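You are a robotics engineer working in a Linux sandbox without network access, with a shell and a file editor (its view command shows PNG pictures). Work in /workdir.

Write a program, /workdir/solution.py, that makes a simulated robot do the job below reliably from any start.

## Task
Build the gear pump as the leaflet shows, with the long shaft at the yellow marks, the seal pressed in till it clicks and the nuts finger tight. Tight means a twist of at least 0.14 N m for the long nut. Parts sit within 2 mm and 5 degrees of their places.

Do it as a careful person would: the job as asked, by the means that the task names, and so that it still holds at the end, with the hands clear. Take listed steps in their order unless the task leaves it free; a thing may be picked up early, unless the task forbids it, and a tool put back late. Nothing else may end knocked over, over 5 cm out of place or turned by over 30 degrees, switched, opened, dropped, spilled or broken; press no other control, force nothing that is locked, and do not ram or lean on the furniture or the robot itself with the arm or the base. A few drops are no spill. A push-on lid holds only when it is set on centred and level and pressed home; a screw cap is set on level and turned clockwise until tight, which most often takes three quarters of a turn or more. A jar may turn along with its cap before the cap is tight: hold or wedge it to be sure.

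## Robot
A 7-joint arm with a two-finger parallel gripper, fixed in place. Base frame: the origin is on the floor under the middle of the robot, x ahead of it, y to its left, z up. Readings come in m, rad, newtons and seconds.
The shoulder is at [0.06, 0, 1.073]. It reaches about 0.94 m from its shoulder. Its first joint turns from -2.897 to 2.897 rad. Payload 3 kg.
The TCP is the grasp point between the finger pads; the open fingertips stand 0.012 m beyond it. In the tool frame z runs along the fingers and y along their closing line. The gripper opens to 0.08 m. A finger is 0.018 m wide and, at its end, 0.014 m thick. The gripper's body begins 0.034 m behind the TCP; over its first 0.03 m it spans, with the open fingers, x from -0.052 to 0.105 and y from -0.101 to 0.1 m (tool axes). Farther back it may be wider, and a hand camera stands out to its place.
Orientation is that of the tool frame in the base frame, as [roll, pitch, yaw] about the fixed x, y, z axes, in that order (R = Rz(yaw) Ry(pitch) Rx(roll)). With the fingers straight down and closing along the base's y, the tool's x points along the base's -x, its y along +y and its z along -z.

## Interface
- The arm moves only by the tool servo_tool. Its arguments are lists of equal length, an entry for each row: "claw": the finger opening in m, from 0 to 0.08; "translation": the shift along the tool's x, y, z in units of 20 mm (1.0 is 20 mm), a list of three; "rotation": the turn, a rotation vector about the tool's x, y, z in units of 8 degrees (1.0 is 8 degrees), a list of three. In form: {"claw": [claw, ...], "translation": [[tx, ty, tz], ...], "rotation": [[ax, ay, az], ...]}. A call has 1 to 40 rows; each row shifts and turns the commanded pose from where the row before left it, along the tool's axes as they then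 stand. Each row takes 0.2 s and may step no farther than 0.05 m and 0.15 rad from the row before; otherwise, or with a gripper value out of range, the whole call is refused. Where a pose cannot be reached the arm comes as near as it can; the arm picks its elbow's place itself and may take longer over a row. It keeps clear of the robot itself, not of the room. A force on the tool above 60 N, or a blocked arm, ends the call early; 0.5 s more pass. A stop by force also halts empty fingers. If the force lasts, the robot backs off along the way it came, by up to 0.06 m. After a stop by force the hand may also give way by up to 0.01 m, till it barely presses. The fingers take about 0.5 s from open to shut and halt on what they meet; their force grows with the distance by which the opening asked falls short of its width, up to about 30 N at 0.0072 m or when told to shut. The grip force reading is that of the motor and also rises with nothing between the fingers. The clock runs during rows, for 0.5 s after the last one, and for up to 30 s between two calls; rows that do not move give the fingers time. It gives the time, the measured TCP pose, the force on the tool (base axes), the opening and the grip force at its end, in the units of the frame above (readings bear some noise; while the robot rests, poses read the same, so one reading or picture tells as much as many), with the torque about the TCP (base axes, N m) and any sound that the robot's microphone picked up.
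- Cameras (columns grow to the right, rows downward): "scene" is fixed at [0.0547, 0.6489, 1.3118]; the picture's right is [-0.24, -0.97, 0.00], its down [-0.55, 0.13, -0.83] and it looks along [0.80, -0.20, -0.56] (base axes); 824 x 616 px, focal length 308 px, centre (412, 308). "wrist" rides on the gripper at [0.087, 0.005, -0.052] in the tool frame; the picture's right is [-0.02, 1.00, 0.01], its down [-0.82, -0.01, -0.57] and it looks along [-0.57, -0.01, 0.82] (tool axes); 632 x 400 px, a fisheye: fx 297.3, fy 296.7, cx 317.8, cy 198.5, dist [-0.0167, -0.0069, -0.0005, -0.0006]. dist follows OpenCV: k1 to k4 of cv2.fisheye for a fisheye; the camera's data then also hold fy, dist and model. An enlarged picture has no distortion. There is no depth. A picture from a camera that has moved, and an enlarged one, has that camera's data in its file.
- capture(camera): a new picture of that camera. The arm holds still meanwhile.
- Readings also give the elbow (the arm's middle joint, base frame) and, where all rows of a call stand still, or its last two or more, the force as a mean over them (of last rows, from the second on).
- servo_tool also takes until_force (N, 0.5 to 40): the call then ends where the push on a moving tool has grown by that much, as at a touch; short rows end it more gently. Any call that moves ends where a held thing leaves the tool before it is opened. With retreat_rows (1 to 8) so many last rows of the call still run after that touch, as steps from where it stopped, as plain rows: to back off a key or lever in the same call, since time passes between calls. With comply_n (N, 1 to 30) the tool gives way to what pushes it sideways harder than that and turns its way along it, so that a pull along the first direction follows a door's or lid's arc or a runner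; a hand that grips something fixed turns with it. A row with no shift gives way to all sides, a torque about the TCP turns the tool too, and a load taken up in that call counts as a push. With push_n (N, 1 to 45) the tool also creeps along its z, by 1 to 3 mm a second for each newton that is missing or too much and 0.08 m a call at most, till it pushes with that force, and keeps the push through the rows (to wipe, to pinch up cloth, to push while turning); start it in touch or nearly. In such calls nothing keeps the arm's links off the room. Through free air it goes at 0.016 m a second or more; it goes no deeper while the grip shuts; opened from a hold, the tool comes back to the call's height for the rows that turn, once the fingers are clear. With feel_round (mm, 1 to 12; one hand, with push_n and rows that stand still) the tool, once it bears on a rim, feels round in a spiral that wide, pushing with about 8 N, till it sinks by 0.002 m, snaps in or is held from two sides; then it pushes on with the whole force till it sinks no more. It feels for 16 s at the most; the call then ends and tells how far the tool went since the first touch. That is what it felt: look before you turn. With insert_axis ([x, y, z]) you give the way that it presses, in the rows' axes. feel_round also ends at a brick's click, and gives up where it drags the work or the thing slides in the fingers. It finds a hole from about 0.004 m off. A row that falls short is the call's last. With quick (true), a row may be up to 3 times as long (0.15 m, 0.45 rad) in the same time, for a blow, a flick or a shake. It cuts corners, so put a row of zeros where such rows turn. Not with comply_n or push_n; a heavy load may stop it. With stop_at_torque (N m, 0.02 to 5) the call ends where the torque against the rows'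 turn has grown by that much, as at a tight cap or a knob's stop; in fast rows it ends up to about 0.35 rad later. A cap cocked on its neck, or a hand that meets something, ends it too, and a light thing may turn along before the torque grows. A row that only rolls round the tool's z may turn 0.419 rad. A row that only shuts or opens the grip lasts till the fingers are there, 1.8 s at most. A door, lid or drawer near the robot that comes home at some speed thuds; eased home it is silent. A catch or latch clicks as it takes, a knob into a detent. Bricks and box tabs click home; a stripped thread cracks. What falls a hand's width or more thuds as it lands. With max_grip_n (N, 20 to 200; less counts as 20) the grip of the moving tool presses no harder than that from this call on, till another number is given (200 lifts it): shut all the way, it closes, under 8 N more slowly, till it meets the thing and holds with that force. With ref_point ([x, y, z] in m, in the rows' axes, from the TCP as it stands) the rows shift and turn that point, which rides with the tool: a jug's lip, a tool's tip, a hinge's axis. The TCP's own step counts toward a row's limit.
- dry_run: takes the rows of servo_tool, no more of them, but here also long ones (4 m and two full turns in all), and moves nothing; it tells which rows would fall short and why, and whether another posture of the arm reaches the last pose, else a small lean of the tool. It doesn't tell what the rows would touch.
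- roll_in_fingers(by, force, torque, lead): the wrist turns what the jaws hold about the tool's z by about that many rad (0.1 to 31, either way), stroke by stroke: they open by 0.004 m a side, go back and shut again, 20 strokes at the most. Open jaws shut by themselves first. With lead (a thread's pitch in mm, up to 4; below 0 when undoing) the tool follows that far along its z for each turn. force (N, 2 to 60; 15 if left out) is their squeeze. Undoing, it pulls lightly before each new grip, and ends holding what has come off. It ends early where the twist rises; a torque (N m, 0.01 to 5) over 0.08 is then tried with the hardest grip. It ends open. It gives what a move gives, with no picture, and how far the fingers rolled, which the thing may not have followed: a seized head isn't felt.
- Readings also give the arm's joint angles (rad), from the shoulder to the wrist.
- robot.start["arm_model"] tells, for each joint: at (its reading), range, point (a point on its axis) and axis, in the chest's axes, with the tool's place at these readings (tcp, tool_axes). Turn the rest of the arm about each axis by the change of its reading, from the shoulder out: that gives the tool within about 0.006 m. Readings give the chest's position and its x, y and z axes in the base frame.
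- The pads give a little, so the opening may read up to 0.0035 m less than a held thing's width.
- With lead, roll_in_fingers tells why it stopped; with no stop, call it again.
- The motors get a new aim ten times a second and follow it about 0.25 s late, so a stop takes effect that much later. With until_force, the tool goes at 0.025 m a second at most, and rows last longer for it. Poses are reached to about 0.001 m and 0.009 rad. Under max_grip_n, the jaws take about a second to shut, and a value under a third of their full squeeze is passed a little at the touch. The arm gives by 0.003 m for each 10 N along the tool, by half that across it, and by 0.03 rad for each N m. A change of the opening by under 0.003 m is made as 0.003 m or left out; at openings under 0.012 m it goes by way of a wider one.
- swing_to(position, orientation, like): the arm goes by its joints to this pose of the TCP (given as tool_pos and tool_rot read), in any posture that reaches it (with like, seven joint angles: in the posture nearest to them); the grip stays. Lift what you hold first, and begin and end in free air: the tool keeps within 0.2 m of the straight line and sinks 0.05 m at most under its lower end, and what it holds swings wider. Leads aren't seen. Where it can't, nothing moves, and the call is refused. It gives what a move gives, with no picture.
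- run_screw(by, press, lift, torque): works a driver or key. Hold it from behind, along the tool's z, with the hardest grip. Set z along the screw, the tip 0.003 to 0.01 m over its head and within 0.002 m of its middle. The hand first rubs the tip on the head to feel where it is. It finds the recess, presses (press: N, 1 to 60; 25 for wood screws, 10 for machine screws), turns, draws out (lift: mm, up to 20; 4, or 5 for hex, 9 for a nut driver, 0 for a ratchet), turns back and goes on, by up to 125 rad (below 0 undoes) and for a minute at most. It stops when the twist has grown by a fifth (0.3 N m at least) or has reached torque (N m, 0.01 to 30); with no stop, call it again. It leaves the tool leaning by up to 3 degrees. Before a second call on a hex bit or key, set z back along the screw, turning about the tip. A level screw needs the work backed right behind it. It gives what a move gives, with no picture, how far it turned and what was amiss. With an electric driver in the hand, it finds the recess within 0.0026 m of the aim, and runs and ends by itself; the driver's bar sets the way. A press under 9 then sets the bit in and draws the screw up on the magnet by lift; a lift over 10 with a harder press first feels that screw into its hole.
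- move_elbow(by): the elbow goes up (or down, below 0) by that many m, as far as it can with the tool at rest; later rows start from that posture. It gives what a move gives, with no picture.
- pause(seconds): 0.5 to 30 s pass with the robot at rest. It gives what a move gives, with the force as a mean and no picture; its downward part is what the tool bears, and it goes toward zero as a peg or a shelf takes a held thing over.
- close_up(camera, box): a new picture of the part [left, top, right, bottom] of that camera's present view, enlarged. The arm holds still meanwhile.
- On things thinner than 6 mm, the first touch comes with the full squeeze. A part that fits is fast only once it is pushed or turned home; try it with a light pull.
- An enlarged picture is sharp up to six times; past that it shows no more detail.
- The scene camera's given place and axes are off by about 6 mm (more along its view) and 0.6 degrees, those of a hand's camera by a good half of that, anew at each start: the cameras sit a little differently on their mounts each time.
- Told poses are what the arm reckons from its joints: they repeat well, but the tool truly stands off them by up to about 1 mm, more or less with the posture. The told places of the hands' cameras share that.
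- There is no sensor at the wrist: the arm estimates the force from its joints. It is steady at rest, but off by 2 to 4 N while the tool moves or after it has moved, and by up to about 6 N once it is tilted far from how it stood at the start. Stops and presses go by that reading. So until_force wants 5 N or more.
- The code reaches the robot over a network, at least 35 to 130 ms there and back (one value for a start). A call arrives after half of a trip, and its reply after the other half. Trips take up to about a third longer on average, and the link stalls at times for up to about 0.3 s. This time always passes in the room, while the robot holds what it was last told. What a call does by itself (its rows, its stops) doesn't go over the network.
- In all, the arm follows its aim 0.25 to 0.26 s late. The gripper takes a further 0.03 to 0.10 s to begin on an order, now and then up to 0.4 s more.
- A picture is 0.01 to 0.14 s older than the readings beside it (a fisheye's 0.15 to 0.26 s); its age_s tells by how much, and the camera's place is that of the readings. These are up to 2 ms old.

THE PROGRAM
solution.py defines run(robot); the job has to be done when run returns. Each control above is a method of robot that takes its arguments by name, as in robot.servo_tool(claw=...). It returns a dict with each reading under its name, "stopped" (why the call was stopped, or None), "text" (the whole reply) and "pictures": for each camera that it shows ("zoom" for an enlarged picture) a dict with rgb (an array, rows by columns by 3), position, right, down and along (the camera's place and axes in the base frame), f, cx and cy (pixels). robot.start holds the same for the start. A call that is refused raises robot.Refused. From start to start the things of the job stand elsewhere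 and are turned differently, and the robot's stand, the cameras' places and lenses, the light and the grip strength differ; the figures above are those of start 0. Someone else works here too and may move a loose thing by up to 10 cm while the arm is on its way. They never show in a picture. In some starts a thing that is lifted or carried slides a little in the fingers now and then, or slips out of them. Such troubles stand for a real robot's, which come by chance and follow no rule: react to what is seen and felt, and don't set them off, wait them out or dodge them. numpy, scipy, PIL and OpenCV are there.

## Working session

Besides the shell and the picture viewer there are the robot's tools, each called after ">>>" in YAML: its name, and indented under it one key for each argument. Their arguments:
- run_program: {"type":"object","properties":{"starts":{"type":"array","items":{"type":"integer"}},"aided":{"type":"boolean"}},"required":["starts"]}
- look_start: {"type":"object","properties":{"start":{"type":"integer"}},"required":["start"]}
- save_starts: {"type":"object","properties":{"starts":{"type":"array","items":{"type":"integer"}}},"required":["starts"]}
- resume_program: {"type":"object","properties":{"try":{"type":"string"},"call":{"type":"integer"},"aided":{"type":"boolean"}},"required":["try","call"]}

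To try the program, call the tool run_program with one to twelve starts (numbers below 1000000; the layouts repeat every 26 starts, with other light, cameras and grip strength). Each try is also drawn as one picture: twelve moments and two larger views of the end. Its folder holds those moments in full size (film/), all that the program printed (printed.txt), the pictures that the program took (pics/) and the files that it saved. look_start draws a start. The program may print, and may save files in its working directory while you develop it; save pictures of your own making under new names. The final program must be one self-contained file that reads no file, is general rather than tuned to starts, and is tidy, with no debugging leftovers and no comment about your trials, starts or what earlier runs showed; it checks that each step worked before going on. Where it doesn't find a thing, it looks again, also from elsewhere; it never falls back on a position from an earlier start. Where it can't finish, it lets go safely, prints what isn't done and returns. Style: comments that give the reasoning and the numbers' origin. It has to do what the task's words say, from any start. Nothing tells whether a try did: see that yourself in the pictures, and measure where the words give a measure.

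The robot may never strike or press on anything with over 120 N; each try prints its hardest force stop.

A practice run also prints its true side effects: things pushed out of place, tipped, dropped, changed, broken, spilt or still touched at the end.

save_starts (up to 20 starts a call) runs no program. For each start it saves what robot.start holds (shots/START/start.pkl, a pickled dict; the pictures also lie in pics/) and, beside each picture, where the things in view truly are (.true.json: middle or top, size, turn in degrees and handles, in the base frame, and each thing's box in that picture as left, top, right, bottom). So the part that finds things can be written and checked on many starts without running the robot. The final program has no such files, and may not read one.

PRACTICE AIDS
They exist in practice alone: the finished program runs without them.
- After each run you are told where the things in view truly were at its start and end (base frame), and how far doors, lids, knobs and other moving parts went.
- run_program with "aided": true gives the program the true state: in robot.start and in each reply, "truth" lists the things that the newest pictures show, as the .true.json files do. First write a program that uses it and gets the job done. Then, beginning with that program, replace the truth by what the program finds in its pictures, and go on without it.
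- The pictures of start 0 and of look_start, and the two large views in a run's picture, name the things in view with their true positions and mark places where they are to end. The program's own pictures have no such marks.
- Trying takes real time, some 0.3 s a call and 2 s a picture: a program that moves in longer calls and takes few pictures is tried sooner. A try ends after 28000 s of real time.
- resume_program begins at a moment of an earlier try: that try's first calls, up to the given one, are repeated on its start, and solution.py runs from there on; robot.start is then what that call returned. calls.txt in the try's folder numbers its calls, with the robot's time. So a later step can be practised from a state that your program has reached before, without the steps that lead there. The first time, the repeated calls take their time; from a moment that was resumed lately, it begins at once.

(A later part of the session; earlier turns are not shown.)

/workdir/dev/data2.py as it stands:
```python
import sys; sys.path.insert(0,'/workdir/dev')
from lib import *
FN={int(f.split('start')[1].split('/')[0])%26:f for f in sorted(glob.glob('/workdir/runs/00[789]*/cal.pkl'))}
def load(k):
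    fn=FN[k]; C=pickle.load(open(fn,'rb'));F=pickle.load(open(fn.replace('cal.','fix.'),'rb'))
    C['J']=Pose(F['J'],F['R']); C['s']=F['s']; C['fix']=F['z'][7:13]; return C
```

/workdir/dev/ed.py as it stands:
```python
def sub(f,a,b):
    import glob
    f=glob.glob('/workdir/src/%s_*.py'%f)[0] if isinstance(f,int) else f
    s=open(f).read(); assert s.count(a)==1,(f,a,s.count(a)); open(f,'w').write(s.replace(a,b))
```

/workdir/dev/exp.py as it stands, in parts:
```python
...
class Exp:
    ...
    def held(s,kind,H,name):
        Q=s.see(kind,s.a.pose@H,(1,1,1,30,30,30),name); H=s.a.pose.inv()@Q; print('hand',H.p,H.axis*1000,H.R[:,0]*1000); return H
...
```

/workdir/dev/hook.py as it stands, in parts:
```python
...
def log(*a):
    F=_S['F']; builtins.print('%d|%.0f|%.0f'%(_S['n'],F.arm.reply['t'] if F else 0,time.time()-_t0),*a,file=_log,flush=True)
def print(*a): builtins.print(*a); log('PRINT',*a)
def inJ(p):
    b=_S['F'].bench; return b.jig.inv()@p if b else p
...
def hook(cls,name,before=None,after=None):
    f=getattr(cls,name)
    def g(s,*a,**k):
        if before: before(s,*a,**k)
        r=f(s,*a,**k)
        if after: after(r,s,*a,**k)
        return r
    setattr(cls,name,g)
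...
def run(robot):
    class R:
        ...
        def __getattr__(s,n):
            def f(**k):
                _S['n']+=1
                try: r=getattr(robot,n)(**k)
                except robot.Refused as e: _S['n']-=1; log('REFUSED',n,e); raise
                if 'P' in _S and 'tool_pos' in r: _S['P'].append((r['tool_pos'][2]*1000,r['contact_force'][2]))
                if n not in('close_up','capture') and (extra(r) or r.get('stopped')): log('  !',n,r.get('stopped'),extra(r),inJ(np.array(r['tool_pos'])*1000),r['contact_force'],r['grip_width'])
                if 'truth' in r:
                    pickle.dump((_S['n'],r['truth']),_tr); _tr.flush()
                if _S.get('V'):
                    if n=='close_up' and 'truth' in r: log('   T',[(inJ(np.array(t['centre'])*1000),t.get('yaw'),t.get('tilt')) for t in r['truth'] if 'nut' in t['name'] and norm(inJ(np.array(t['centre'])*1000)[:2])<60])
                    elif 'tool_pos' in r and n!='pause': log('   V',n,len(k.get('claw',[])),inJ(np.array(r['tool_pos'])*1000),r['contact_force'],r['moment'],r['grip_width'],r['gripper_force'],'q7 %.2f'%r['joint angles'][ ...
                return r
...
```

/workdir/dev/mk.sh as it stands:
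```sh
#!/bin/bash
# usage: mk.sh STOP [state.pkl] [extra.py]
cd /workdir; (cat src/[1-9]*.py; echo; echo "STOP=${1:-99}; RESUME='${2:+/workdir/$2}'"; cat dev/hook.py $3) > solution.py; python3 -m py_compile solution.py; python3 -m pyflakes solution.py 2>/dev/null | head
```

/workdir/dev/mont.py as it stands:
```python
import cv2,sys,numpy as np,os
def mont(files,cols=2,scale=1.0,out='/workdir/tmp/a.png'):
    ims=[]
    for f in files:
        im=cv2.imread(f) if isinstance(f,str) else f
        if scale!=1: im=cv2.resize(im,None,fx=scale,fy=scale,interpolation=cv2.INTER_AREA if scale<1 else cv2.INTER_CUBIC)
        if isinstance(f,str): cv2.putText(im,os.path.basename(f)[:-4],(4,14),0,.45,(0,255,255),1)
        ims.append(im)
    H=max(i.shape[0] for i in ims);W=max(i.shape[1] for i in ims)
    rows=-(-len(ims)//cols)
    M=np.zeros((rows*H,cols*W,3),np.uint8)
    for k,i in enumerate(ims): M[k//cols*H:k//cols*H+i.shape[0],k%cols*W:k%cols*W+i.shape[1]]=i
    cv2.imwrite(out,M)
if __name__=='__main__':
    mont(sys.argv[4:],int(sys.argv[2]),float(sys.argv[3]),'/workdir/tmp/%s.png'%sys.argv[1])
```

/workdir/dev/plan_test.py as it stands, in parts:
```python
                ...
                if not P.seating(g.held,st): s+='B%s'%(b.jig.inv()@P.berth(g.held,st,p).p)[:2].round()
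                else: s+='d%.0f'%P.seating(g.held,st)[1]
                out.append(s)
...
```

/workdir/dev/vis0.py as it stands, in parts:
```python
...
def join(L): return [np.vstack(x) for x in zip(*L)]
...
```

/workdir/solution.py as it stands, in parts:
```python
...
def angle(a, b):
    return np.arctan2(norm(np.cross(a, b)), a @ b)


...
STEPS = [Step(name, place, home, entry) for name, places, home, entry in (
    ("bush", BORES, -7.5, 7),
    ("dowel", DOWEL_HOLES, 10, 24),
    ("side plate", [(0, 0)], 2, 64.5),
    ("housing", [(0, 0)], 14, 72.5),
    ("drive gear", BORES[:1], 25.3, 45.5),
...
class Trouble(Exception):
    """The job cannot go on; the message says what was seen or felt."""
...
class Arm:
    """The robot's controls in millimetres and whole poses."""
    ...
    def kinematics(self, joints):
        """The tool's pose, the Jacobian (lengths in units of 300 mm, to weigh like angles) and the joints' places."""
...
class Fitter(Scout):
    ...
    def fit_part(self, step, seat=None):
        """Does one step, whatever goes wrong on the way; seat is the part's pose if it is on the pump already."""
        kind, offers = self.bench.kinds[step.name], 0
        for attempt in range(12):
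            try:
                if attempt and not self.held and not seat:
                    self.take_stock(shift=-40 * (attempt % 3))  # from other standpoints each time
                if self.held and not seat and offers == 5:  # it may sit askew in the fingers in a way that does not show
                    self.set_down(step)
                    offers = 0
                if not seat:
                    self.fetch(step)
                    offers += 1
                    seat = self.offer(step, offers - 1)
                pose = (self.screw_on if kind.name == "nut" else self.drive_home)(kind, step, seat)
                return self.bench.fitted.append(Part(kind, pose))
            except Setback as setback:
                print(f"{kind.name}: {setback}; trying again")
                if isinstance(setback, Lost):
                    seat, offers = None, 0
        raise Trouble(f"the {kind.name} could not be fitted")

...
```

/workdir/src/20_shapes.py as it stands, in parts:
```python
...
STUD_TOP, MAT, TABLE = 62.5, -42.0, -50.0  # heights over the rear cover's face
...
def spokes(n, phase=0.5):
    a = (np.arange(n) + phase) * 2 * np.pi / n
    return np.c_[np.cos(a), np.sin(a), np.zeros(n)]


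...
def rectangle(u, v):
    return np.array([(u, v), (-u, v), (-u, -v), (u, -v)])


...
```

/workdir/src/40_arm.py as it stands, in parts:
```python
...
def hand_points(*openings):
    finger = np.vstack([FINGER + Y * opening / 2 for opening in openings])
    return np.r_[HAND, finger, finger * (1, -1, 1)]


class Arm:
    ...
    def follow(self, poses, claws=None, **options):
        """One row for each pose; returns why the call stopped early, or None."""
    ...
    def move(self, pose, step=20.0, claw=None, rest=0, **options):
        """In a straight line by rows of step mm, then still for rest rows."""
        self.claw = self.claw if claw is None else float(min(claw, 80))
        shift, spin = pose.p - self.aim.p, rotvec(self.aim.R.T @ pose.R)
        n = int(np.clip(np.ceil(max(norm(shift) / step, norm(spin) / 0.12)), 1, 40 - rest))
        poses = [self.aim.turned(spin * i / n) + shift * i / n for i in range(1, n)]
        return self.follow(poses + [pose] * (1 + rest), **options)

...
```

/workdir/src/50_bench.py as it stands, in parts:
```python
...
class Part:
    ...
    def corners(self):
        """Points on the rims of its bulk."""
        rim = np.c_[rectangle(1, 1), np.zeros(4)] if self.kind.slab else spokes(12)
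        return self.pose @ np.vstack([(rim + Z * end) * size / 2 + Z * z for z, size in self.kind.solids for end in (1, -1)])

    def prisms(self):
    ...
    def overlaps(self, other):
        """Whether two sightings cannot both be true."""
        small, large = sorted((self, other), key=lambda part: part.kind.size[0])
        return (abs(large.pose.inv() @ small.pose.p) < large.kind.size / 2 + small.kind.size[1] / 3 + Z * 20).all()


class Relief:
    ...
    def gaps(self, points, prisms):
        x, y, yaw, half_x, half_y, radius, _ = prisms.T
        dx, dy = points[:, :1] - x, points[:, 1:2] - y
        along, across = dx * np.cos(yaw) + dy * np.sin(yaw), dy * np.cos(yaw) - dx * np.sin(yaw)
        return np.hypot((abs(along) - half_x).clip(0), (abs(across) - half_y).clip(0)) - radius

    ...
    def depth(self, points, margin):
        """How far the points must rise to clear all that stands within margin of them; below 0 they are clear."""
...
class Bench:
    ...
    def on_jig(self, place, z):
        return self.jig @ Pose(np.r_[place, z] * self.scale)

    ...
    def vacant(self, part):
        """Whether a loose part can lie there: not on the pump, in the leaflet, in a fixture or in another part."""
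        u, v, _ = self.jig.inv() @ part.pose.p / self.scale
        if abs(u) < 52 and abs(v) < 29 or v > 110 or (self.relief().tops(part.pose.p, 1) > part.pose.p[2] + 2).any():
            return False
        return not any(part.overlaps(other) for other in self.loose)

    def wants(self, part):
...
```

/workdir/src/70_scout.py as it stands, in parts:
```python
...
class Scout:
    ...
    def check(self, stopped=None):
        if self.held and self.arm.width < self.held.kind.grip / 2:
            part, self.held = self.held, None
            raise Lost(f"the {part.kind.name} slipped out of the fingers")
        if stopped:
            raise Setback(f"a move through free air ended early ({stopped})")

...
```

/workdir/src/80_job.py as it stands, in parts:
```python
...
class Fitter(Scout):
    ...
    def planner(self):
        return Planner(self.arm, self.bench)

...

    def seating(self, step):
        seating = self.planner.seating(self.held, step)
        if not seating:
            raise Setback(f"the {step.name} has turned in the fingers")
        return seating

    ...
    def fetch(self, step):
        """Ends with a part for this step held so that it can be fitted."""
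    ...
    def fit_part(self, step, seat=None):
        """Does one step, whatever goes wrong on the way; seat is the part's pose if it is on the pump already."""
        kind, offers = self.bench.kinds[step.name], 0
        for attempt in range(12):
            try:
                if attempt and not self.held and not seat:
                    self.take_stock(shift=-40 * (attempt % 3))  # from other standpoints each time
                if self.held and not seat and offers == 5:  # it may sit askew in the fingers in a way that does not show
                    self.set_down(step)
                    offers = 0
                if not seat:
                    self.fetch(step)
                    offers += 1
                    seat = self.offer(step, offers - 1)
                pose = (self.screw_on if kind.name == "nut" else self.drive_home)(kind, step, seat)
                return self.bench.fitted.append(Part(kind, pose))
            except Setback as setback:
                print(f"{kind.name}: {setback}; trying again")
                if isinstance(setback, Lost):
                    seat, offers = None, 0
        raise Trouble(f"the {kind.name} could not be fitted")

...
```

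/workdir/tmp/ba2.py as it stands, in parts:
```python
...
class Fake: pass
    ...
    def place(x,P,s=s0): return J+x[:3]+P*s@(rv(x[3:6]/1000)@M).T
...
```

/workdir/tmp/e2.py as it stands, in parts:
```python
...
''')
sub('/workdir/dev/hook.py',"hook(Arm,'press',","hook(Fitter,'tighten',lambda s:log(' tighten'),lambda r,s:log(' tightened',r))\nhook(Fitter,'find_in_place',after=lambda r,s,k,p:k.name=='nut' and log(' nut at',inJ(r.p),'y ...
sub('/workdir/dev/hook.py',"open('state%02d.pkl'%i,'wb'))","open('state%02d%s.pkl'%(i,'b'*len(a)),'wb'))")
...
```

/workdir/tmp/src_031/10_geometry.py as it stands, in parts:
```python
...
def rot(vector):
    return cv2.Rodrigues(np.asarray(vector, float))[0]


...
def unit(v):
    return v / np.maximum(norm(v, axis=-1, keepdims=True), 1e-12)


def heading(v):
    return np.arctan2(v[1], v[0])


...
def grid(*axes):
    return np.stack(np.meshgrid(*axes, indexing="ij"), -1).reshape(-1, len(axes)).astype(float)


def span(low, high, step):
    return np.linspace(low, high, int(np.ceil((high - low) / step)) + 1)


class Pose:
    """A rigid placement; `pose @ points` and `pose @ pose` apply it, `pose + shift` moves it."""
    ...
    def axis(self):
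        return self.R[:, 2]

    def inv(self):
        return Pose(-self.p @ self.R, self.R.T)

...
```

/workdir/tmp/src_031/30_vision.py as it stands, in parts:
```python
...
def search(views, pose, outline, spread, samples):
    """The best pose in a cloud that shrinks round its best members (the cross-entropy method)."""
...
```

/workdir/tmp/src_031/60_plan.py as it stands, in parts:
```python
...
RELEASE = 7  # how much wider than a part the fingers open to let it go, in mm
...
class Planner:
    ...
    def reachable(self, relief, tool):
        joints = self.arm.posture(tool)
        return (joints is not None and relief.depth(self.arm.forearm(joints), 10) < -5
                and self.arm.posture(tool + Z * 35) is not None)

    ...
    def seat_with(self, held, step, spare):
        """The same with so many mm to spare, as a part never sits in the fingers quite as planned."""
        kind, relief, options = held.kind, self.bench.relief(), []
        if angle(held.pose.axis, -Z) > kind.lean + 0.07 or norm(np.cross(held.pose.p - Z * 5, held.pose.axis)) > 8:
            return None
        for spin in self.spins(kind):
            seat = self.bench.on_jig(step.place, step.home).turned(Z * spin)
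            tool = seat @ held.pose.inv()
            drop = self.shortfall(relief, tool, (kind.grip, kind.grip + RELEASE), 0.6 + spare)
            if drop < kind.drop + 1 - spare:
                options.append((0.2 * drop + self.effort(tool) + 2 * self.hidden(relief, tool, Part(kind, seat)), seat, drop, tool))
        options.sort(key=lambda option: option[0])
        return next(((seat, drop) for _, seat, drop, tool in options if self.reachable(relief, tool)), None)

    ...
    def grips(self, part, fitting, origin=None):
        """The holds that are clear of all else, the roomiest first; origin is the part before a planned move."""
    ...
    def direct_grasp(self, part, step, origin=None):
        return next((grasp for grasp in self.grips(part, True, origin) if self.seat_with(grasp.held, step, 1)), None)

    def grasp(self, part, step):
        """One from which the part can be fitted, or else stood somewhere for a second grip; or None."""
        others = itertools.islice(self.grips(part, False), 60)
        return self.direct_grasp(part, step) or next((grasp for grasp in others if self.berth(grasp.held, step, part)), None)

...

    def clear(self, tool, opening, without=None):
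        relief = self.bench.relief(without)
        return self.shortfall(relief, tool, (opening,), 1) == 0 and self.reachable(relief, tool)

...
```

```bash
cd /workdir && dev/lg 032_start277 | awk '/slipped/,0' | grep -v " jig \| V " | sed -E 's/stock.*(\(.nut.*)/stock \1/' | cut -c1-200 | head -70; dev/lg 032_start277 | grep stock | sed -n 2,4p | cut -c1-300;  ls runs/032_start266/film
```

```text
640|942|3710 PRINT nut: the nut slipped out of the fingers; trying again
641|942|3711 ! servo_tool None heard: thud, thud, thud, thud [257 -239.4 92.2] [0.6, 0.7, 1.5] 0.0
677|975|3751 see nut 0.18 d [2.8 1.9 -1.2][0 0 4] J [-3.6 -226.5 -43.4]
677|975|3755 stock ('nut', 0.7, ([-39., -224., -27]))] MISSING []
677|975|3755 pick [245.1 -151.8 -33.8]
681|988|3763 see nut 0.60 d [-0.3 0 0][0 0 48] J [245.1 -152.1 -33.8]
686|995|3770 see nut 0.56 d [0.1 1 -0.1][0 0 0] J [244.8 -152.1 -2.5]
686|995|3771 see nut 0.57 d [0.1 1 -0.1][0 0 3] J [244.8 -152.1 -2.5]
686|995|3771 held [-0.8 -0.6 7.3] [0 -0 -1000] w 12.1 34.2
691|1001|3780 see nut 0.60 d [-0.1 0.1 -0][0 0 0] J [41.5 19.2 82.9]
691|1001|3780 see nut 0.60 d [-0.1 0.1 -0][0 0 0] J [41.5 19.2 82.9]
698|1009|3852 press [41.8 19 73.3] left 0.6 0.6/0 0.6/2 0.6/4 0.6/6 0.6/8 0.6/3
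702|1015|3896 see nut 0.79 d [1.1 -0.7 -0.1][0 0 -2] J [41.5 18.6 66.2]
702|1015|3896 nut at [41.5 18.6 66.2] yaw 1.6
704|1016|3898 run_down 28.8
717|1066|4276 ran [40.4 18.7 67.7] [0.2 1 -0.7 1.3 0.6 1.1 1]
719|1068|4278 see nut 0.71 d [-0 0.4 0.4][0 0 0] J [40.6 18.5 60.4]
719|1068|4278 nut at [40.6 18.5 60.4] yaw 28.8
721|1069|4280 run_down 3.8
724|1078|4344 ran [40.4 18.8 66.6] [0.3 1 -0.8 1.3 0.7 1.1 1.6]
726|1080|4346 see nut 0.75 d [-0.4 0.5 0.2][0 0 1] J [40.5 18.4 59.2]
726|1080|4346 nut at [40.5 18.4 59.2] yaw 52.5
728|1081|4347 tighten
737|1092|4435 tightened True
739|1093|4436 see nut 0.68 d [0.8 0.6 0.5][0 0 266] J [41.1 18.5 58.9]
739|1093|4436 nut at [41.1 18.5 58.9] yaw 48.0
741|1095|4438 STEP 18 nut
741|1095|4443 pick [-40.4 -223.8 -27.1]
747|1114|4459 see nut 0.11 d [-1 -4.6 -3.4][0 0 13] J [-39.3 -228 -30.9]
754|1123|4465 see nut 0.16 d [-1 -3.9 0.9][0 0 -151] J [-39.2 -223.6 -31.1]
754|1123|4465 PRINT nut: the nut is not where it was; trying again
790|1158|4506 see nut 0.27 d [0.7 2.1 -7.8][0 0 60] J [-224.2 -176.4 -39.1]
796|1169|4517 see nut 0.60 d [1.7 3.6 -1.7][-456 -74 -74] J [4.6 -228.2 -36.9]
796|1169|4517 stock ('nut', 0.6, ([5., -228., -37]))] MISSING []
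796|1169|4529 PRINT nut: the fingers find no room at the nut; trying again
826|1199|4559 see nut 0.26 d [-1.3 0.5 0.1][0 0 -30] J [5.8 -228.3 -36.2]
832|1213|4575 see nut 0.28 d [0.6 0.9 -6.9][0 0 -66] J [-173.2 -177.2 -38.6]
832|1213|4580 stock ('nut', 0.71, ([-15., -226., -32]))] MISSING []
832|1213|4584 pick [-15 -226.2 -32.2]
836|1238|4603 see nut 0.22 d [3.8 -2 -3.5][-923 150 29] J [-18.8 -229.9 -33.8]
843|1248|4611 see nut 0.75 d [-1.5 -2.7 -1.9][-336 -7 -1] J [-13.5 -228.5 -34.7]
847|1259|4618 see nut 0.18 d [-2.8 -1.6 -0.7][0 0 20] J [-10.7 -228.8 -36.4]
848|1259|4626 ! servo_tool stopped in row 8: TOUCH8: TOUCH[-13.1 -227.7 -27] [0.7, 0.8, 4.5] 0.0281
848|1261|4626 PRINT nut: a move through free air ended early (stopped in row 8: TOUCH); trying again
879|1282|4656 see nut 0.21 d [0.1 2.4 -1.3][0 0 33] J [-13.6 -230.3 -32.7]
885|1296|4673 see nut 0.29 d [-4.9 3.3 2.6][-521 -178 -202] J [-2.1 -229.7 -29.9]
885|1296|4678 stock ('nut', 0.7, ([43., -228., -42]))] MISSING []
885|1296|4680 PRINT nut: the fingers find no room at the nut; trying again
915|1321|4708 stock ('nut', 0.7, ([43., -228., -42]))] MISSING []
915|1321|4709 PRINT nut: the fingers find no room at the nut; trying again
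945|1341|4736 stock ('nut', 0.7, ([43., -228., -42]))] MISSING []
945|1341|4738 PRINT nut: the fingers find no room at the nut; trying again
975|1361|4764 stock ('nut', 0.7, ([43., -228., -42]))] MISSING []
975|1361|4766 PRINT nut: the fingers find no room at the nut; trying again
1005|1383|4793 stock ('nut', 0.7, ([43., -228., -42]))] MISSING []
1005|1383|4795 PRINT nut: the fingers find no room at the nut; trying again
1035|1403|4820 stock ('nut', 0.7, ([43., -228., -42]))] MISSING []
1035|1403|4823 PRINT nut: the fingers find no room at the nut; trying again
1065|1425|4849 stock ('nut', 0.7, ([43., -228., -42]))] MISSING []
1065|1425|4851 PRINT nut: the fingers find no room at the nut; trying again
1095|1446|4878 stock ('nut', 0.7, ([43., -228., -42]))] MISSING []
1095|1446|4880 PRINT nut: the fingers find no room at the nut; trying again
1125|1465|4905 stock ('nut', 0.7, ([43., -228., -42]))] MISSING []
1125|1465|4907 PRINT nut: the fingers find no room at the nut; trying again
1125|1465|4907 PRINT Not finished: the nut could not be fitted Still to be fitted: nut.
1127|1471|4910 END
677|975|3755 stock [('nut', 0.8, ([245., -152., -34])), ('nut', 0.7, ([-39., -224., -27]))] MISSING []
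796|1169|4517 stock [('nut', 0.6, ([5., -228., -37]))] MISSING []
832|1213|4580 stock [('nut', 0.71, ([-15., -226., -32]))] MISSING []
00_0s.png
01_42s.png
02_108s.png
03_177s.png
04_245s.png
05_340s.png
06_469s.png
07_645s.png
08_841s.png
09_1041s.png
10_1218s.png
11_1401s.png
```

View /workdir/runs/032_start266/film.png

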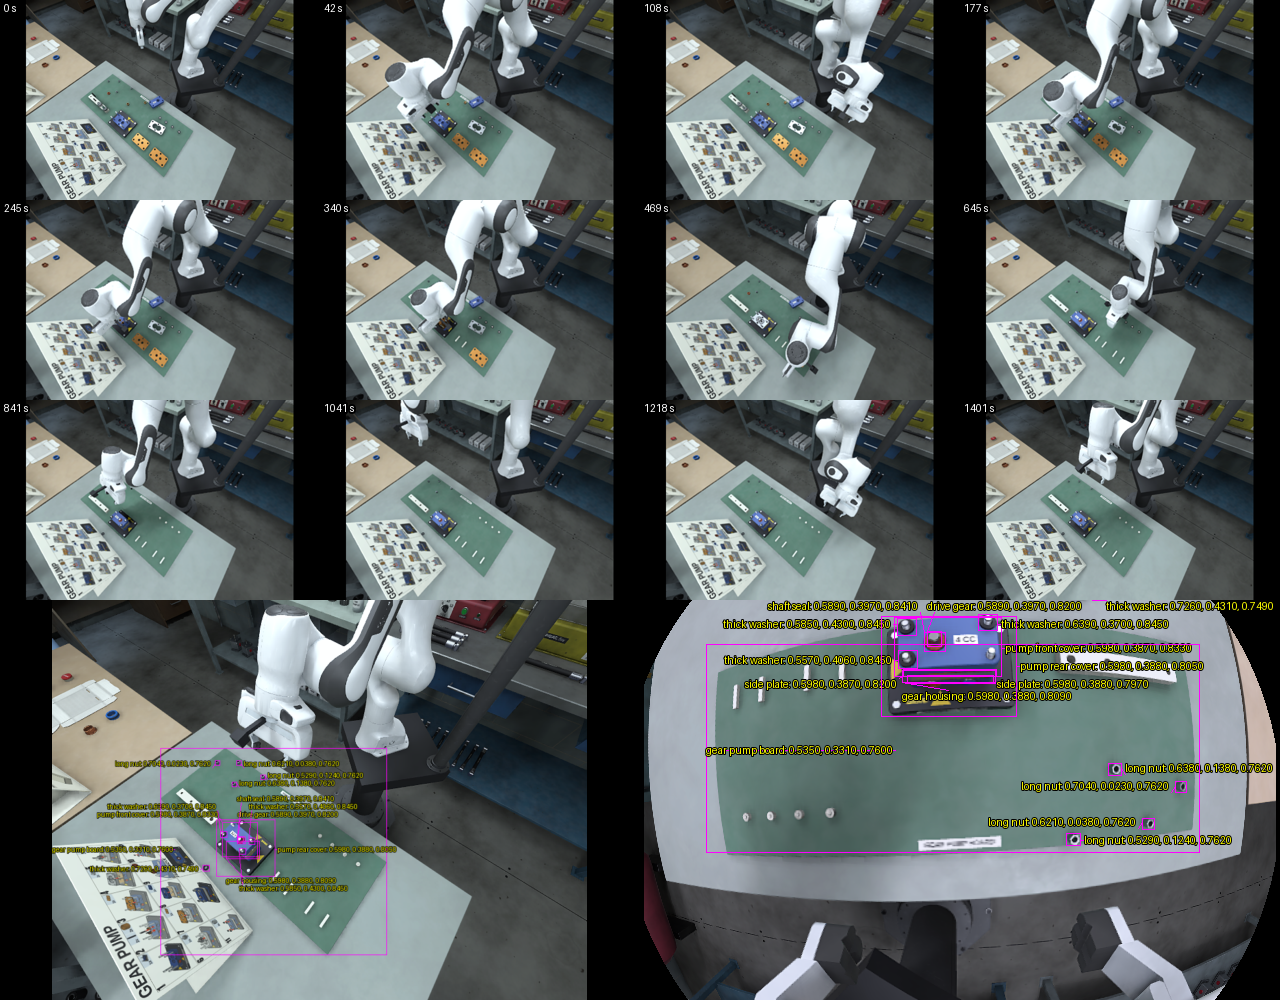

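```bash
cd /workdir
for s in 266 268 274 279 280; do echo == $s; dev/lg 032_start$s | awk '/slipped/{f=1} f&&/stock/{print; f=0}' | sed -E 's/stock.*(\(.[a-z]{3}., [^(]*\([^(]*)$/last \1/' | cut -c1-200; done
python3 - <<'E'
import glob,re
for f in sorted(glob.glob('/workdir/runs/032*/log.txt')):
    L=open(f).read().split('\n'); out=[]
    for i,l in enumerate(L):
        if l.endswith(' tighten'):
            j=next(k for k in range(i,len(L)) if 'tightened' in L[k])
            y0=float([x for x in L[:i] if 'nut at' in x][-1].split()[-1]); y1=float([x for x in L[j:] if 'nut at' in x][0].split()[-1])
            W=[re.search(r'\] (0\.\d+) (\S+) q7',x) for x in L[i:j] if ' V ' in x]
            out.append('%d%s:%+.0f(%.1f>%.1f,%.0fN)'%(len(W)-2,L[j].split()[-1][0],(y0-y1+20)%60-20,float(W[0][1])*1e3,float(W[-2][1])*1e3,float(W[-2][2])))
    print(f[18:26],' '.join(out))
E
cd runs/032_start277; python3 ../../dev/mont.py a 3 0.6 d843_*nut.jpg d796_*nut.jpg d747_*nut.jpg
```

```text
== 266
405|541|1126 last ('cov', 0.78, ([-80., -253., -31]))] MISSING []
562|736|1786 last ('was', 0.7, ([-317., -176., -30]))] MISSING ['washer']
== 268
497|678|1982 last ('was', 0.6, ([-164., -171., -30]))] MISSING []
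== 274
799|1186|4819 last ('nut', 0.78, ([158., -35., -35]))] MISSING []
== 279
275|349|696 last ('hou', 0.86, ([-100., -4., -16]))] MISSING []
== 280
241|320|664 last ('sid', 0.87, ([-171., 13., -32]))] MISSING []
281|367|732 last ('sid', 0.76, ([-173., 35., -32]))] MISSING []
start265 3T:-14(12.2>13.3,29N) 6T:-12(12.2>13.0,32N) 7T:-3(12.2>13.5,28N) 6T:-20(12.2>13.5,31N) 1T:+2(12.2>13.5,29N) 1T:+4(12.2>13.3,29N) 1T:+0(12.2>13.5,30N)
start266 
start268 4T:+12(11.6>12.2,35N) 6T:+38(11.6>13.3,38N) 7T:+9(11.6>12.6,36N) 8T:+16(11.6>13.3,38N) 1T:+8(11.6>12.6,37N) 1T:+10(11.6>12.2,35N) 1T:+3(11.6>12.9,38N)
start271 6T:+33(12.6>14.1,32N) 1T:+2(12.6>14.1,33N) 8T:+17(12.6>14.1,33N) 7T:-6(12.2>14.1,32N) 1T:+9(12.6>13.3,33N) 2T:+13(12.6>14.1,34N) 1T:+0(12.6>14.1,33N)
start272 
start274 5T:+18(11.8>13.4,29N) 3T:+38(11.8>13.4,37N) 11T:+16(11.8>13.4,29N) 7T:+4(11.8>13.1,28N) 1T:+12(11.8>12.5,29N) 1T:+13(11.8>12.5,32N) 1T:+0(11.8>13.4,27N)
start276 4T:-7(12.0>13.7,31N) 6T:-12(12.0>12.9,34N) 9T:+37(12.2>13.7,32N) 10T:-6(12.2>13.7,29N) 2T:+13(12.2>13.7,31N) 1T:+10(12.2>12.9,33N) 1T:+2(12.2>13.5,35N)
start277 5T:+21(12.1>13.7,34N) 4T:+10(12.1>12.9,34N) 7T:+4(12.1>13.3,34N)
start278 4T:-6(12.2>13.8,34N) 1T:+5(12.2>13.2,34N) 4T:+6(12.2>13.2,34N) 3T:+31(12.2>13.8,34N) 1T:+4(12.2>13.5,34N) 1T:+5(12.2>13.2,34N) 1T:+3(12.2>13.5,34N)
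start279 6T:-20(11.5>13.0,34N) 5T:+27(11.5>12.5,34N) 7T:-3(11.5>13.0,34N) 8T:+20(11.5>13.0,34N) 1T:+9(11.5>12.3,34N) 1T:+11(11.5>12.2,37N) 1T:+4(11.5>12.6,33N)
start280 2T:+18(12.0>13.8,38N) 9T:+34(12.0>13.8,38N) 8T:+6(12.0>13.8,38N) 8T:+30(12.3>13.0,38N) 1T:+5(12.3>13.5,38N) 1T:+6(12.0>13.0,38N) 1T:+3(12.0>13.5,38N)
start285 6T:-16(12.0>13.2,31N) 9T:-10(12.0>12.8,31N) 10T:-10(12.0>13.6,31N) 5T:+22(12.0>13.2,31N) 1T:+0(12.0>13.6,31N) 1T:+1(12.0>13.6,30N) 2T:+18(12.0>13.6,31N)
```

View /workdir/tmp/a.png

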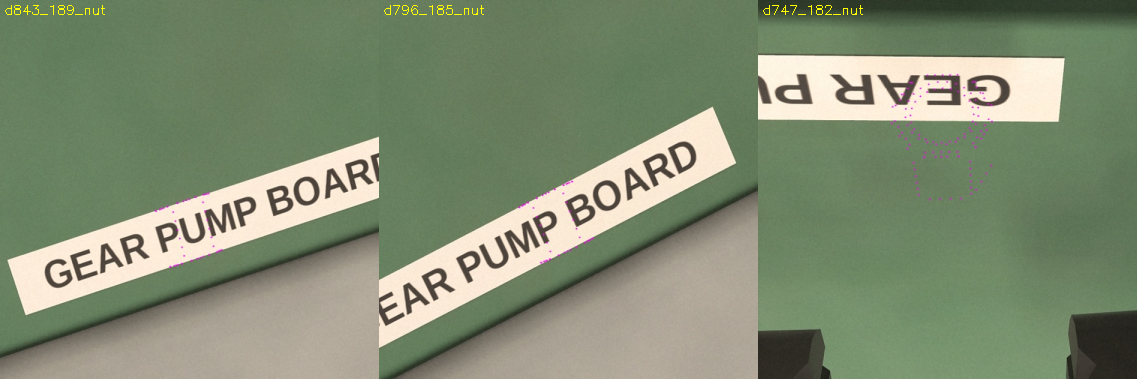

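```bash
cd /workdir && cp -r src tmp/src_032 && cat > tmp/e5.py <<'E'
from ed import sub
sub(50,'''        """Points on the rims of its bulk."""
        rim = np.c_[rectangle(1, 1), np.zeros(4)] if self.kind.slab else spokes(12)
''','''        """Points on the rims of its bulk, and all over a slab's faces."""
        rim = grid(span(-1, 1, 0.4), (-1, 0, 1), (0,)) if self.kind.slab else spokes(12)
''')
sub(50,'''        return not any(part.overlaps(other) for other in self.loose)
''','''        if abs(u) < 62 and abs(v + 238) < 7 and abs(part.pose.axis[2]) < 0.8:  # the board's label looks like a row of lying nuts
            return False
        return not any(part.overlaps(other) for other in self.loose)
''')
sub(60,'''(kind.grip, kind.grip + RELEASE), 0.6 + spare)''','''(kind.grip, kind.grip + RELEASE), 0.6 + min(spare, 1))''')
sub(60,'''        return next((grasp for grasp in self.grips(part, True, origin) if self.seat_with(grasp.held, step, 1)), None)
''','''        return next((grasp for spare in (3, 2, 1) for grasp in self.grips(part, True, origin)
                     if self.seat_with(grasp.held, step, spare)), None)
''')
sub(60,'''    def clear(self, tool, opening, without=None):''','''    def low_road(self, held, step):
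        """Poses, 20 mm apart and no higher than need be, that take the held part to a free spot in front of the jig."""
        arm, bench, relief = self.arm, self.bench, self.bench.relief()
        # A stud is come at from its own side, so that the part is over the pump for as short a way as can be.
        spots = [bench.on_jig((2 * step.place[0] + aside, -95), MAT).p for aside in (0, -30, 30, -60, 60, -90, 90)]
        spot = max(spots, key=lambda spot: min(30, relief.gaps(spot[None], relief.prisms[1:]).min()))
        start, load = arm.aim, np.r_[hand_points(arm.width), held.corners()]
        way = (spot - start @ held.pose.p) * (1, 1, 0)
        poses = [Pose(p, rot(Z * (heading(p - arm.shoulder) - heading(start.p - arm.shoulder))) @ start.R)
                 for p in start.p + span(0, norm(way), 20)[:, None] * unit(way)]
        needs, order = np.array([relief.depth(pose @ load, 22) + 8 for pose in poses]).clip(0), np.arange(len(poses))
        ramped = (pose + Z * (needs - 25 * abs(order - i)).max() for i, pose in enumerate(poses))
        return list(itertools.takewhile(lambda pose: self.reachable(relief, pose), ramped))[:40]

    def clear(self, tool, opening, without=None):''')
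sub(80,'''    def seating(self, step):''','''    def ferry(self, step):
        """Takes the held part to the jig slowly and low, so that it does not bounce far if it slips."""
        road = self.planner.low_road(self.held, step)
        if len(road) > 1:
            if road[0].p[2] > self.arm.aim.p[2] + 1:
                self.check(self.arm.move(road[0]))
            self.check(self.arm.follow(road[1:]))

    def seating(self, step):''')
sub(80,'''                    self.fetch(step)
                    offers += 1
''','''                    self.fetch(step)
                    offers += 1
                    if offers == 1:
                        self.ferry(step)
''')
sub('/workdir/dev/plan_test.py',"else: s+='d%.0f'%P.seating(g.held,st)[1]","""else:
                    s+='d%.0f'%P.seating(g.held,st)[1]; b.loose.remove(p); a.aim=g.tool+Z*32; a.width=kd.grip; r=P.low_road(g.held,st); b.loose.append(p)
                    s+='(%d,%.0f,%.0f)'%(len(r),max(q.p[2] for q in r)-a.aim.p[2],(b.jig.inv()@(r[-1]@g.held.pose.p))[1]) if r else '(none)'""")
E
dev/py tmp/e5.py; (TO=400 dev/py dev/plan_test.py 0 1 4 5 8 10 > tmp/p1.txt & TO=400 dev/py dev/plan_test.py 12 13 15 17 20 22 > tmp/p2.txt; wait); cat tmp/p1.txt tmp/p2.txt
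```

```text
0 7s bu15d8(17,0,-94) bu15d8(13,0,-94) do15d0(17,15,-95) do45d0(19,15,-95) si4d14(12,75,-95) ho0d0(18,43,-95) dr15d0(12,61,-95) id15d6(12,0,-95) si32o7B[300 -210] co0d0(7,45,-95) se0d4(15,35,-95) wa0d0(8,27,-95) wa0d0(18,26,-95) wa0d0(12,27,-95) wa0d0(23,26,-95) nu0d0(12,24,-95)
1 3s bu15d8(10,27,-93) bu15d8(4,29,-94) do0d0(16,31,-95) do0d0(19,14,-95) si0d13(12,77,-95) ho0d0(9,51,-95) dr0d0(12,61,-95) id0d6(12,0,-95) si0d6(18,77,-95) co0d0(18,51,-95) se0d4(21,31,-95) wa0d0(8,27,-95) wa0d0(18,3,-95) wa0d0(12,27,-95) wa0d0(23,3,-95) nu0d0(15,33,-95)
4 26s bu15d8(6,0,-94) bu15d8(8,24,-93) do30d0(16,8,-94) do60B[30 -208] si0d12(12,75,-94) ho0d0(15,78,-94) dr15d0(12,60,-94) id0d6(13,0,-94) si0d6(18,75,-94) co0d0(22,44,-94) se15d6(19,32,-93) wa0d0(8,0,-94) wa0d0(17,25,-94) wa0d0(12,0,-94) wa0d0(22,25,-94) nu0d0(13,32,-94)
5 23s bu15d8(4,0,-92) bu15d8(11,0,-92) do30d0(15,14,-92) do75B[233 -204] si0d11(11,74,-92) ho0d0(8,28,-92) dr15d0(12,59,-92) id30d5(12,0,-92) si0d6(18,74,-92) co0d0(22,79,-92) se0d4(18,29,-92) wa0d0(8,24,-92) wa0d0(17,23,-92) wa0d0(12,24,-92) wa0d0(22,24,-92) nu0d0(14,30,-92)
8 3s bu15d8(12,0,-89) bu15d8(5,23,-89) do45d0(15,28,-89) do45d0(17,12,-89) si0d9(11,71,-89) ho0d0(9,25,-89) dr15d0(12,57,-89) id30d3(12,0,-89) si0d6(17,71,-89) co0d0(22,50,-89) se0d4(18,14,-89) wa0d0(7,9,-89) wa0d0(17,21,-89) wa0d0(12,9,-89) wa0d0(21,21,-89) nu0d0(12,16,-89)
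10 18s bu15d8(10,0,-93) L bu30o7d5(11,85,-93) do15d0(16,31,-93) do30d0(19,8,-92) si0d12(12,75,-93) ho0o7d0(21,78,-93) dr0d0(12,60,-93) id0d6(12,0,-93) si4d7(18,73,-93) co0d0(8,50,-93) se30d7(22,13,-93) wa0d0(8,13,-93) wa0d0(17,25,-93) wa0d0(12,13,-93) wa0d0(22,25,-93) nu0d0(15,19,-93)
12 3s bu15d8(2,0,-89) bu15d8(15,49,-89) do0d0(15,29,-89) do15d0(19,1,-89) si0d9(11,71,-89) ho0d0(6,47,-89) dr0d0(12,57,-89) id0d6(12,0,-89) si0d6(17,71,-89) co0d0(20,74,-89) se0d4(19,14,-89) wa0d0(9,10,-89) wa0d0(14,22,-89) wa0d0(11,10,-89) wa0d0(21,22,-89) nu0d0(15,16,-89) nu0d0(9,27,-89)
13 3s bu15d8(23,0,-93) bu30d7(18,42,-95) do0d0(16,32,-95) do0d0(19,15,-95) si0d13(12,77,-95) ho0d0(7,31,-95) dr0d0(12,61,-95) id0d7(12,0,-95) si0d6(18,77,-95) co15d0(18,51,-93) se0d4(21,32,-95) wa0d0(8,27,-95) wa0d0(18,26,-95) wa0d0(12,27,-95) wa0d0(23,26,-95) nu0d0(15,34,-95)
15 3s bu15d8(16,0,-87) bu15o12d8(14,20,-88) do0d0(13,28,-88) do0d0(15,0,-88) si0d8(13,69,-88) ho0d0(13,45,-88) dr0d0(14,70,-88) id0d6(10,0,-88) si0d6(19,70,-88) co0d0(4,46,-88) se0d4(20,13,-88) wa0d0(7,0,-88) wa0d0(15,20,-88) wa0d0(11,9,-88) wa0d0(20,20,-88) nu0d0(11,26,-88) nu0d0(9,7,-88)
17 3s bu15d8(4,23,-93) bu15d8(10,0,-93) do15d0(16,30,-92) do30d0(19,13,-92) si0d12(11,75,-93) ho0d0(11,29,-93) dr0d0(12,59,-93) id0d6(12,0,-93) si0d6(18,75,-93) co4d0(20,44,-96) se0d4(18,30,-93) wa0d0(8,24,-93) wa0d0(17,25,-93) wa0d0(12,25,-93) wa0d0(22,25,-93) nu0d0(8,32,-93)
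20 3s bu15d8(8,0,-93) bu38d8(14,0,-93) do0d0(13,13,-93) do30d0(16,13,-93) si0d12(14,75,-93) ho0d0(3,50,-93) dr0d0(12,59,-93) id0d6(12,0,-93) si0d6(18,75,-93) co0d0(21,79,-93) se0d4(19,29,-93) wa0d0(8,13,-93) wa0d0(17,25,-93) wa0d0(12,13,-93) wa0d0(22,25,-93) nu0d0(16,20,-93)
22 3s bu15d8(7,27,-94) bu15d8(6,31,-94) do15d0(15,20,-94) do45d0(1,0,25) si0d13(13,79,-95) ho15o7d0(5,36,-95) dr0d0(12,63,-95) id0d6(9,0,-95) si0d6(18,79,-95) co0d0(18,47,-95) se0d4(21,33,-95) wa0d0(10,28,-95) wa0d0(15,29,-95) wa0d0(12,29,-95) wa0d0(23,29,-95) nu0d0(13,35,-95)
```

```bash
cd /workdir && cat > dev/drop.py <<'E'

_D={'left':None,'done':{},'rng':None,'T':{}}
def _arm_drop(r,F,part,st):
    if _D['rng'] is None: _D['rng']=np.random.default_rng(int(abs(F.arm.correction).sum()*1e4))
    i=len(F.bench.fitted); n=_D['done'].get(i,0); _D['done'][i]=n+1; _D['left']=None
    if (n==0 and _D['rng'].random()<0.42) or (st.name=='nut' and n<3):
        total=norm(inJ(part.pose.p)[:2]-(2*st.place[0],-95))+90+norm((st.place[0],st.place[1]+95))
        _D['left']=_D['rng'].uniform(0,total-15); log(' DROP planned at %.0f of %.0f'%(_D['left'],total))
hook(Fitter,'pick',after=_arm_drop)
hook(Fitter,'find_jig_again',lambda F:_D.update(left=None))
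hook(Fitter,'set_down',lambda F,st:_D.update(left=None))
_follow,_swing=Arm.follow,Arm.swing
def follow(s,poses,claws=None,**k):
    if _D['left'] is not None and _S['F'].held:
        for i,(a,b) in enumerate(zip([s.aim]+poses,poses)):
            _D['left']-=norm(b.p-a.p)
            if _D['left']<=0:
                _D['left']=None; _D['T']={}; P=poses[:i+3]; log(' DROP',_S['F'].held.kind.name,'at',inJ(b@_S['F'].held.pose.p))
                _follow(s,P,[0 if j<=i else s.width+6 for j in range(len(P))]+[s.width+6]) if 0 else _follow(s,P+[P[-1]],[0 if j<=i else s.width+6 for j in range(len(P)+1)])
                _follow(s,[s.aim+Z*15,s.aim+Z*30]); _follow(s,[s.aim]*2,[0,0]); return None
    return _follow(s,poses,claws,**k)
def swing(s,pose,joints):
    if _D['left'] is not None and _S['F'].held and norm(pose.p-s.aim.p)>_D['left']:
        n=int(max(norm(pose.p-s.aim.p)/22,abs(joints-s.joints).sum()/.12))+2
        if n<38: return s.follow([s.kinematics(q)[0] for q in np.linspace(s.joints,joints,n)[1:]])
    return _swing(s,pose,joints)
Arm.follow,Arm.swing=follow,swing
def _stop(*a): raise Trouble('dev stop')
hook(Fitter,'offer',lambda F,st,a:st.name=='nut' and _stop())
def _tr_seen(r):
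    for t in r['truth']: _D['T'][t['name'],tuple(np.round(t['centre'],2))]=t
_S['on_truth']=_tr_seen
def _report(r,F,*a,**k):
    key=STEPS[len(F.bench.fitted)].name.split()[0]
    log(' TRUE',[(inJ(np.array(t['centre'])*1000).round(),t.get('tilt')) for t in _D['T'].values() if key in t['name'] and 'rear' not in t['name']],'MINE',[(inJ(p.pose.p).round(),int(np.degrees(angle(p.pose.axis,Z))),round(p.match,2)) for p in F.bench.loose if key in p.kind.name]); _D['T']={}
hook(Scout,'take_stock',after=_report)
E
cat > tmp/e6.py <<'E'
from ed import sub
sub('/workdir/dev/hook.py',"_tr.flush()","_tr.flush(); _S.get('on_truth',len)(r)")
E
dev/py tmp/e6.py; dev/mk.sh 99 "" dev/drop.py; sed -i 's/for attempt in range(12):\n            try/X/' solution.py; python3 - <<'E'
s=open('/workdir/solution.py').read(); a='        for attempt in range(12):\n            try:'; assert a in s
open('/workdir/solution.py','w').write(s.replace(a,'        for attempt in range(7):\n            try:'))
E
```

```text
(no output)
```

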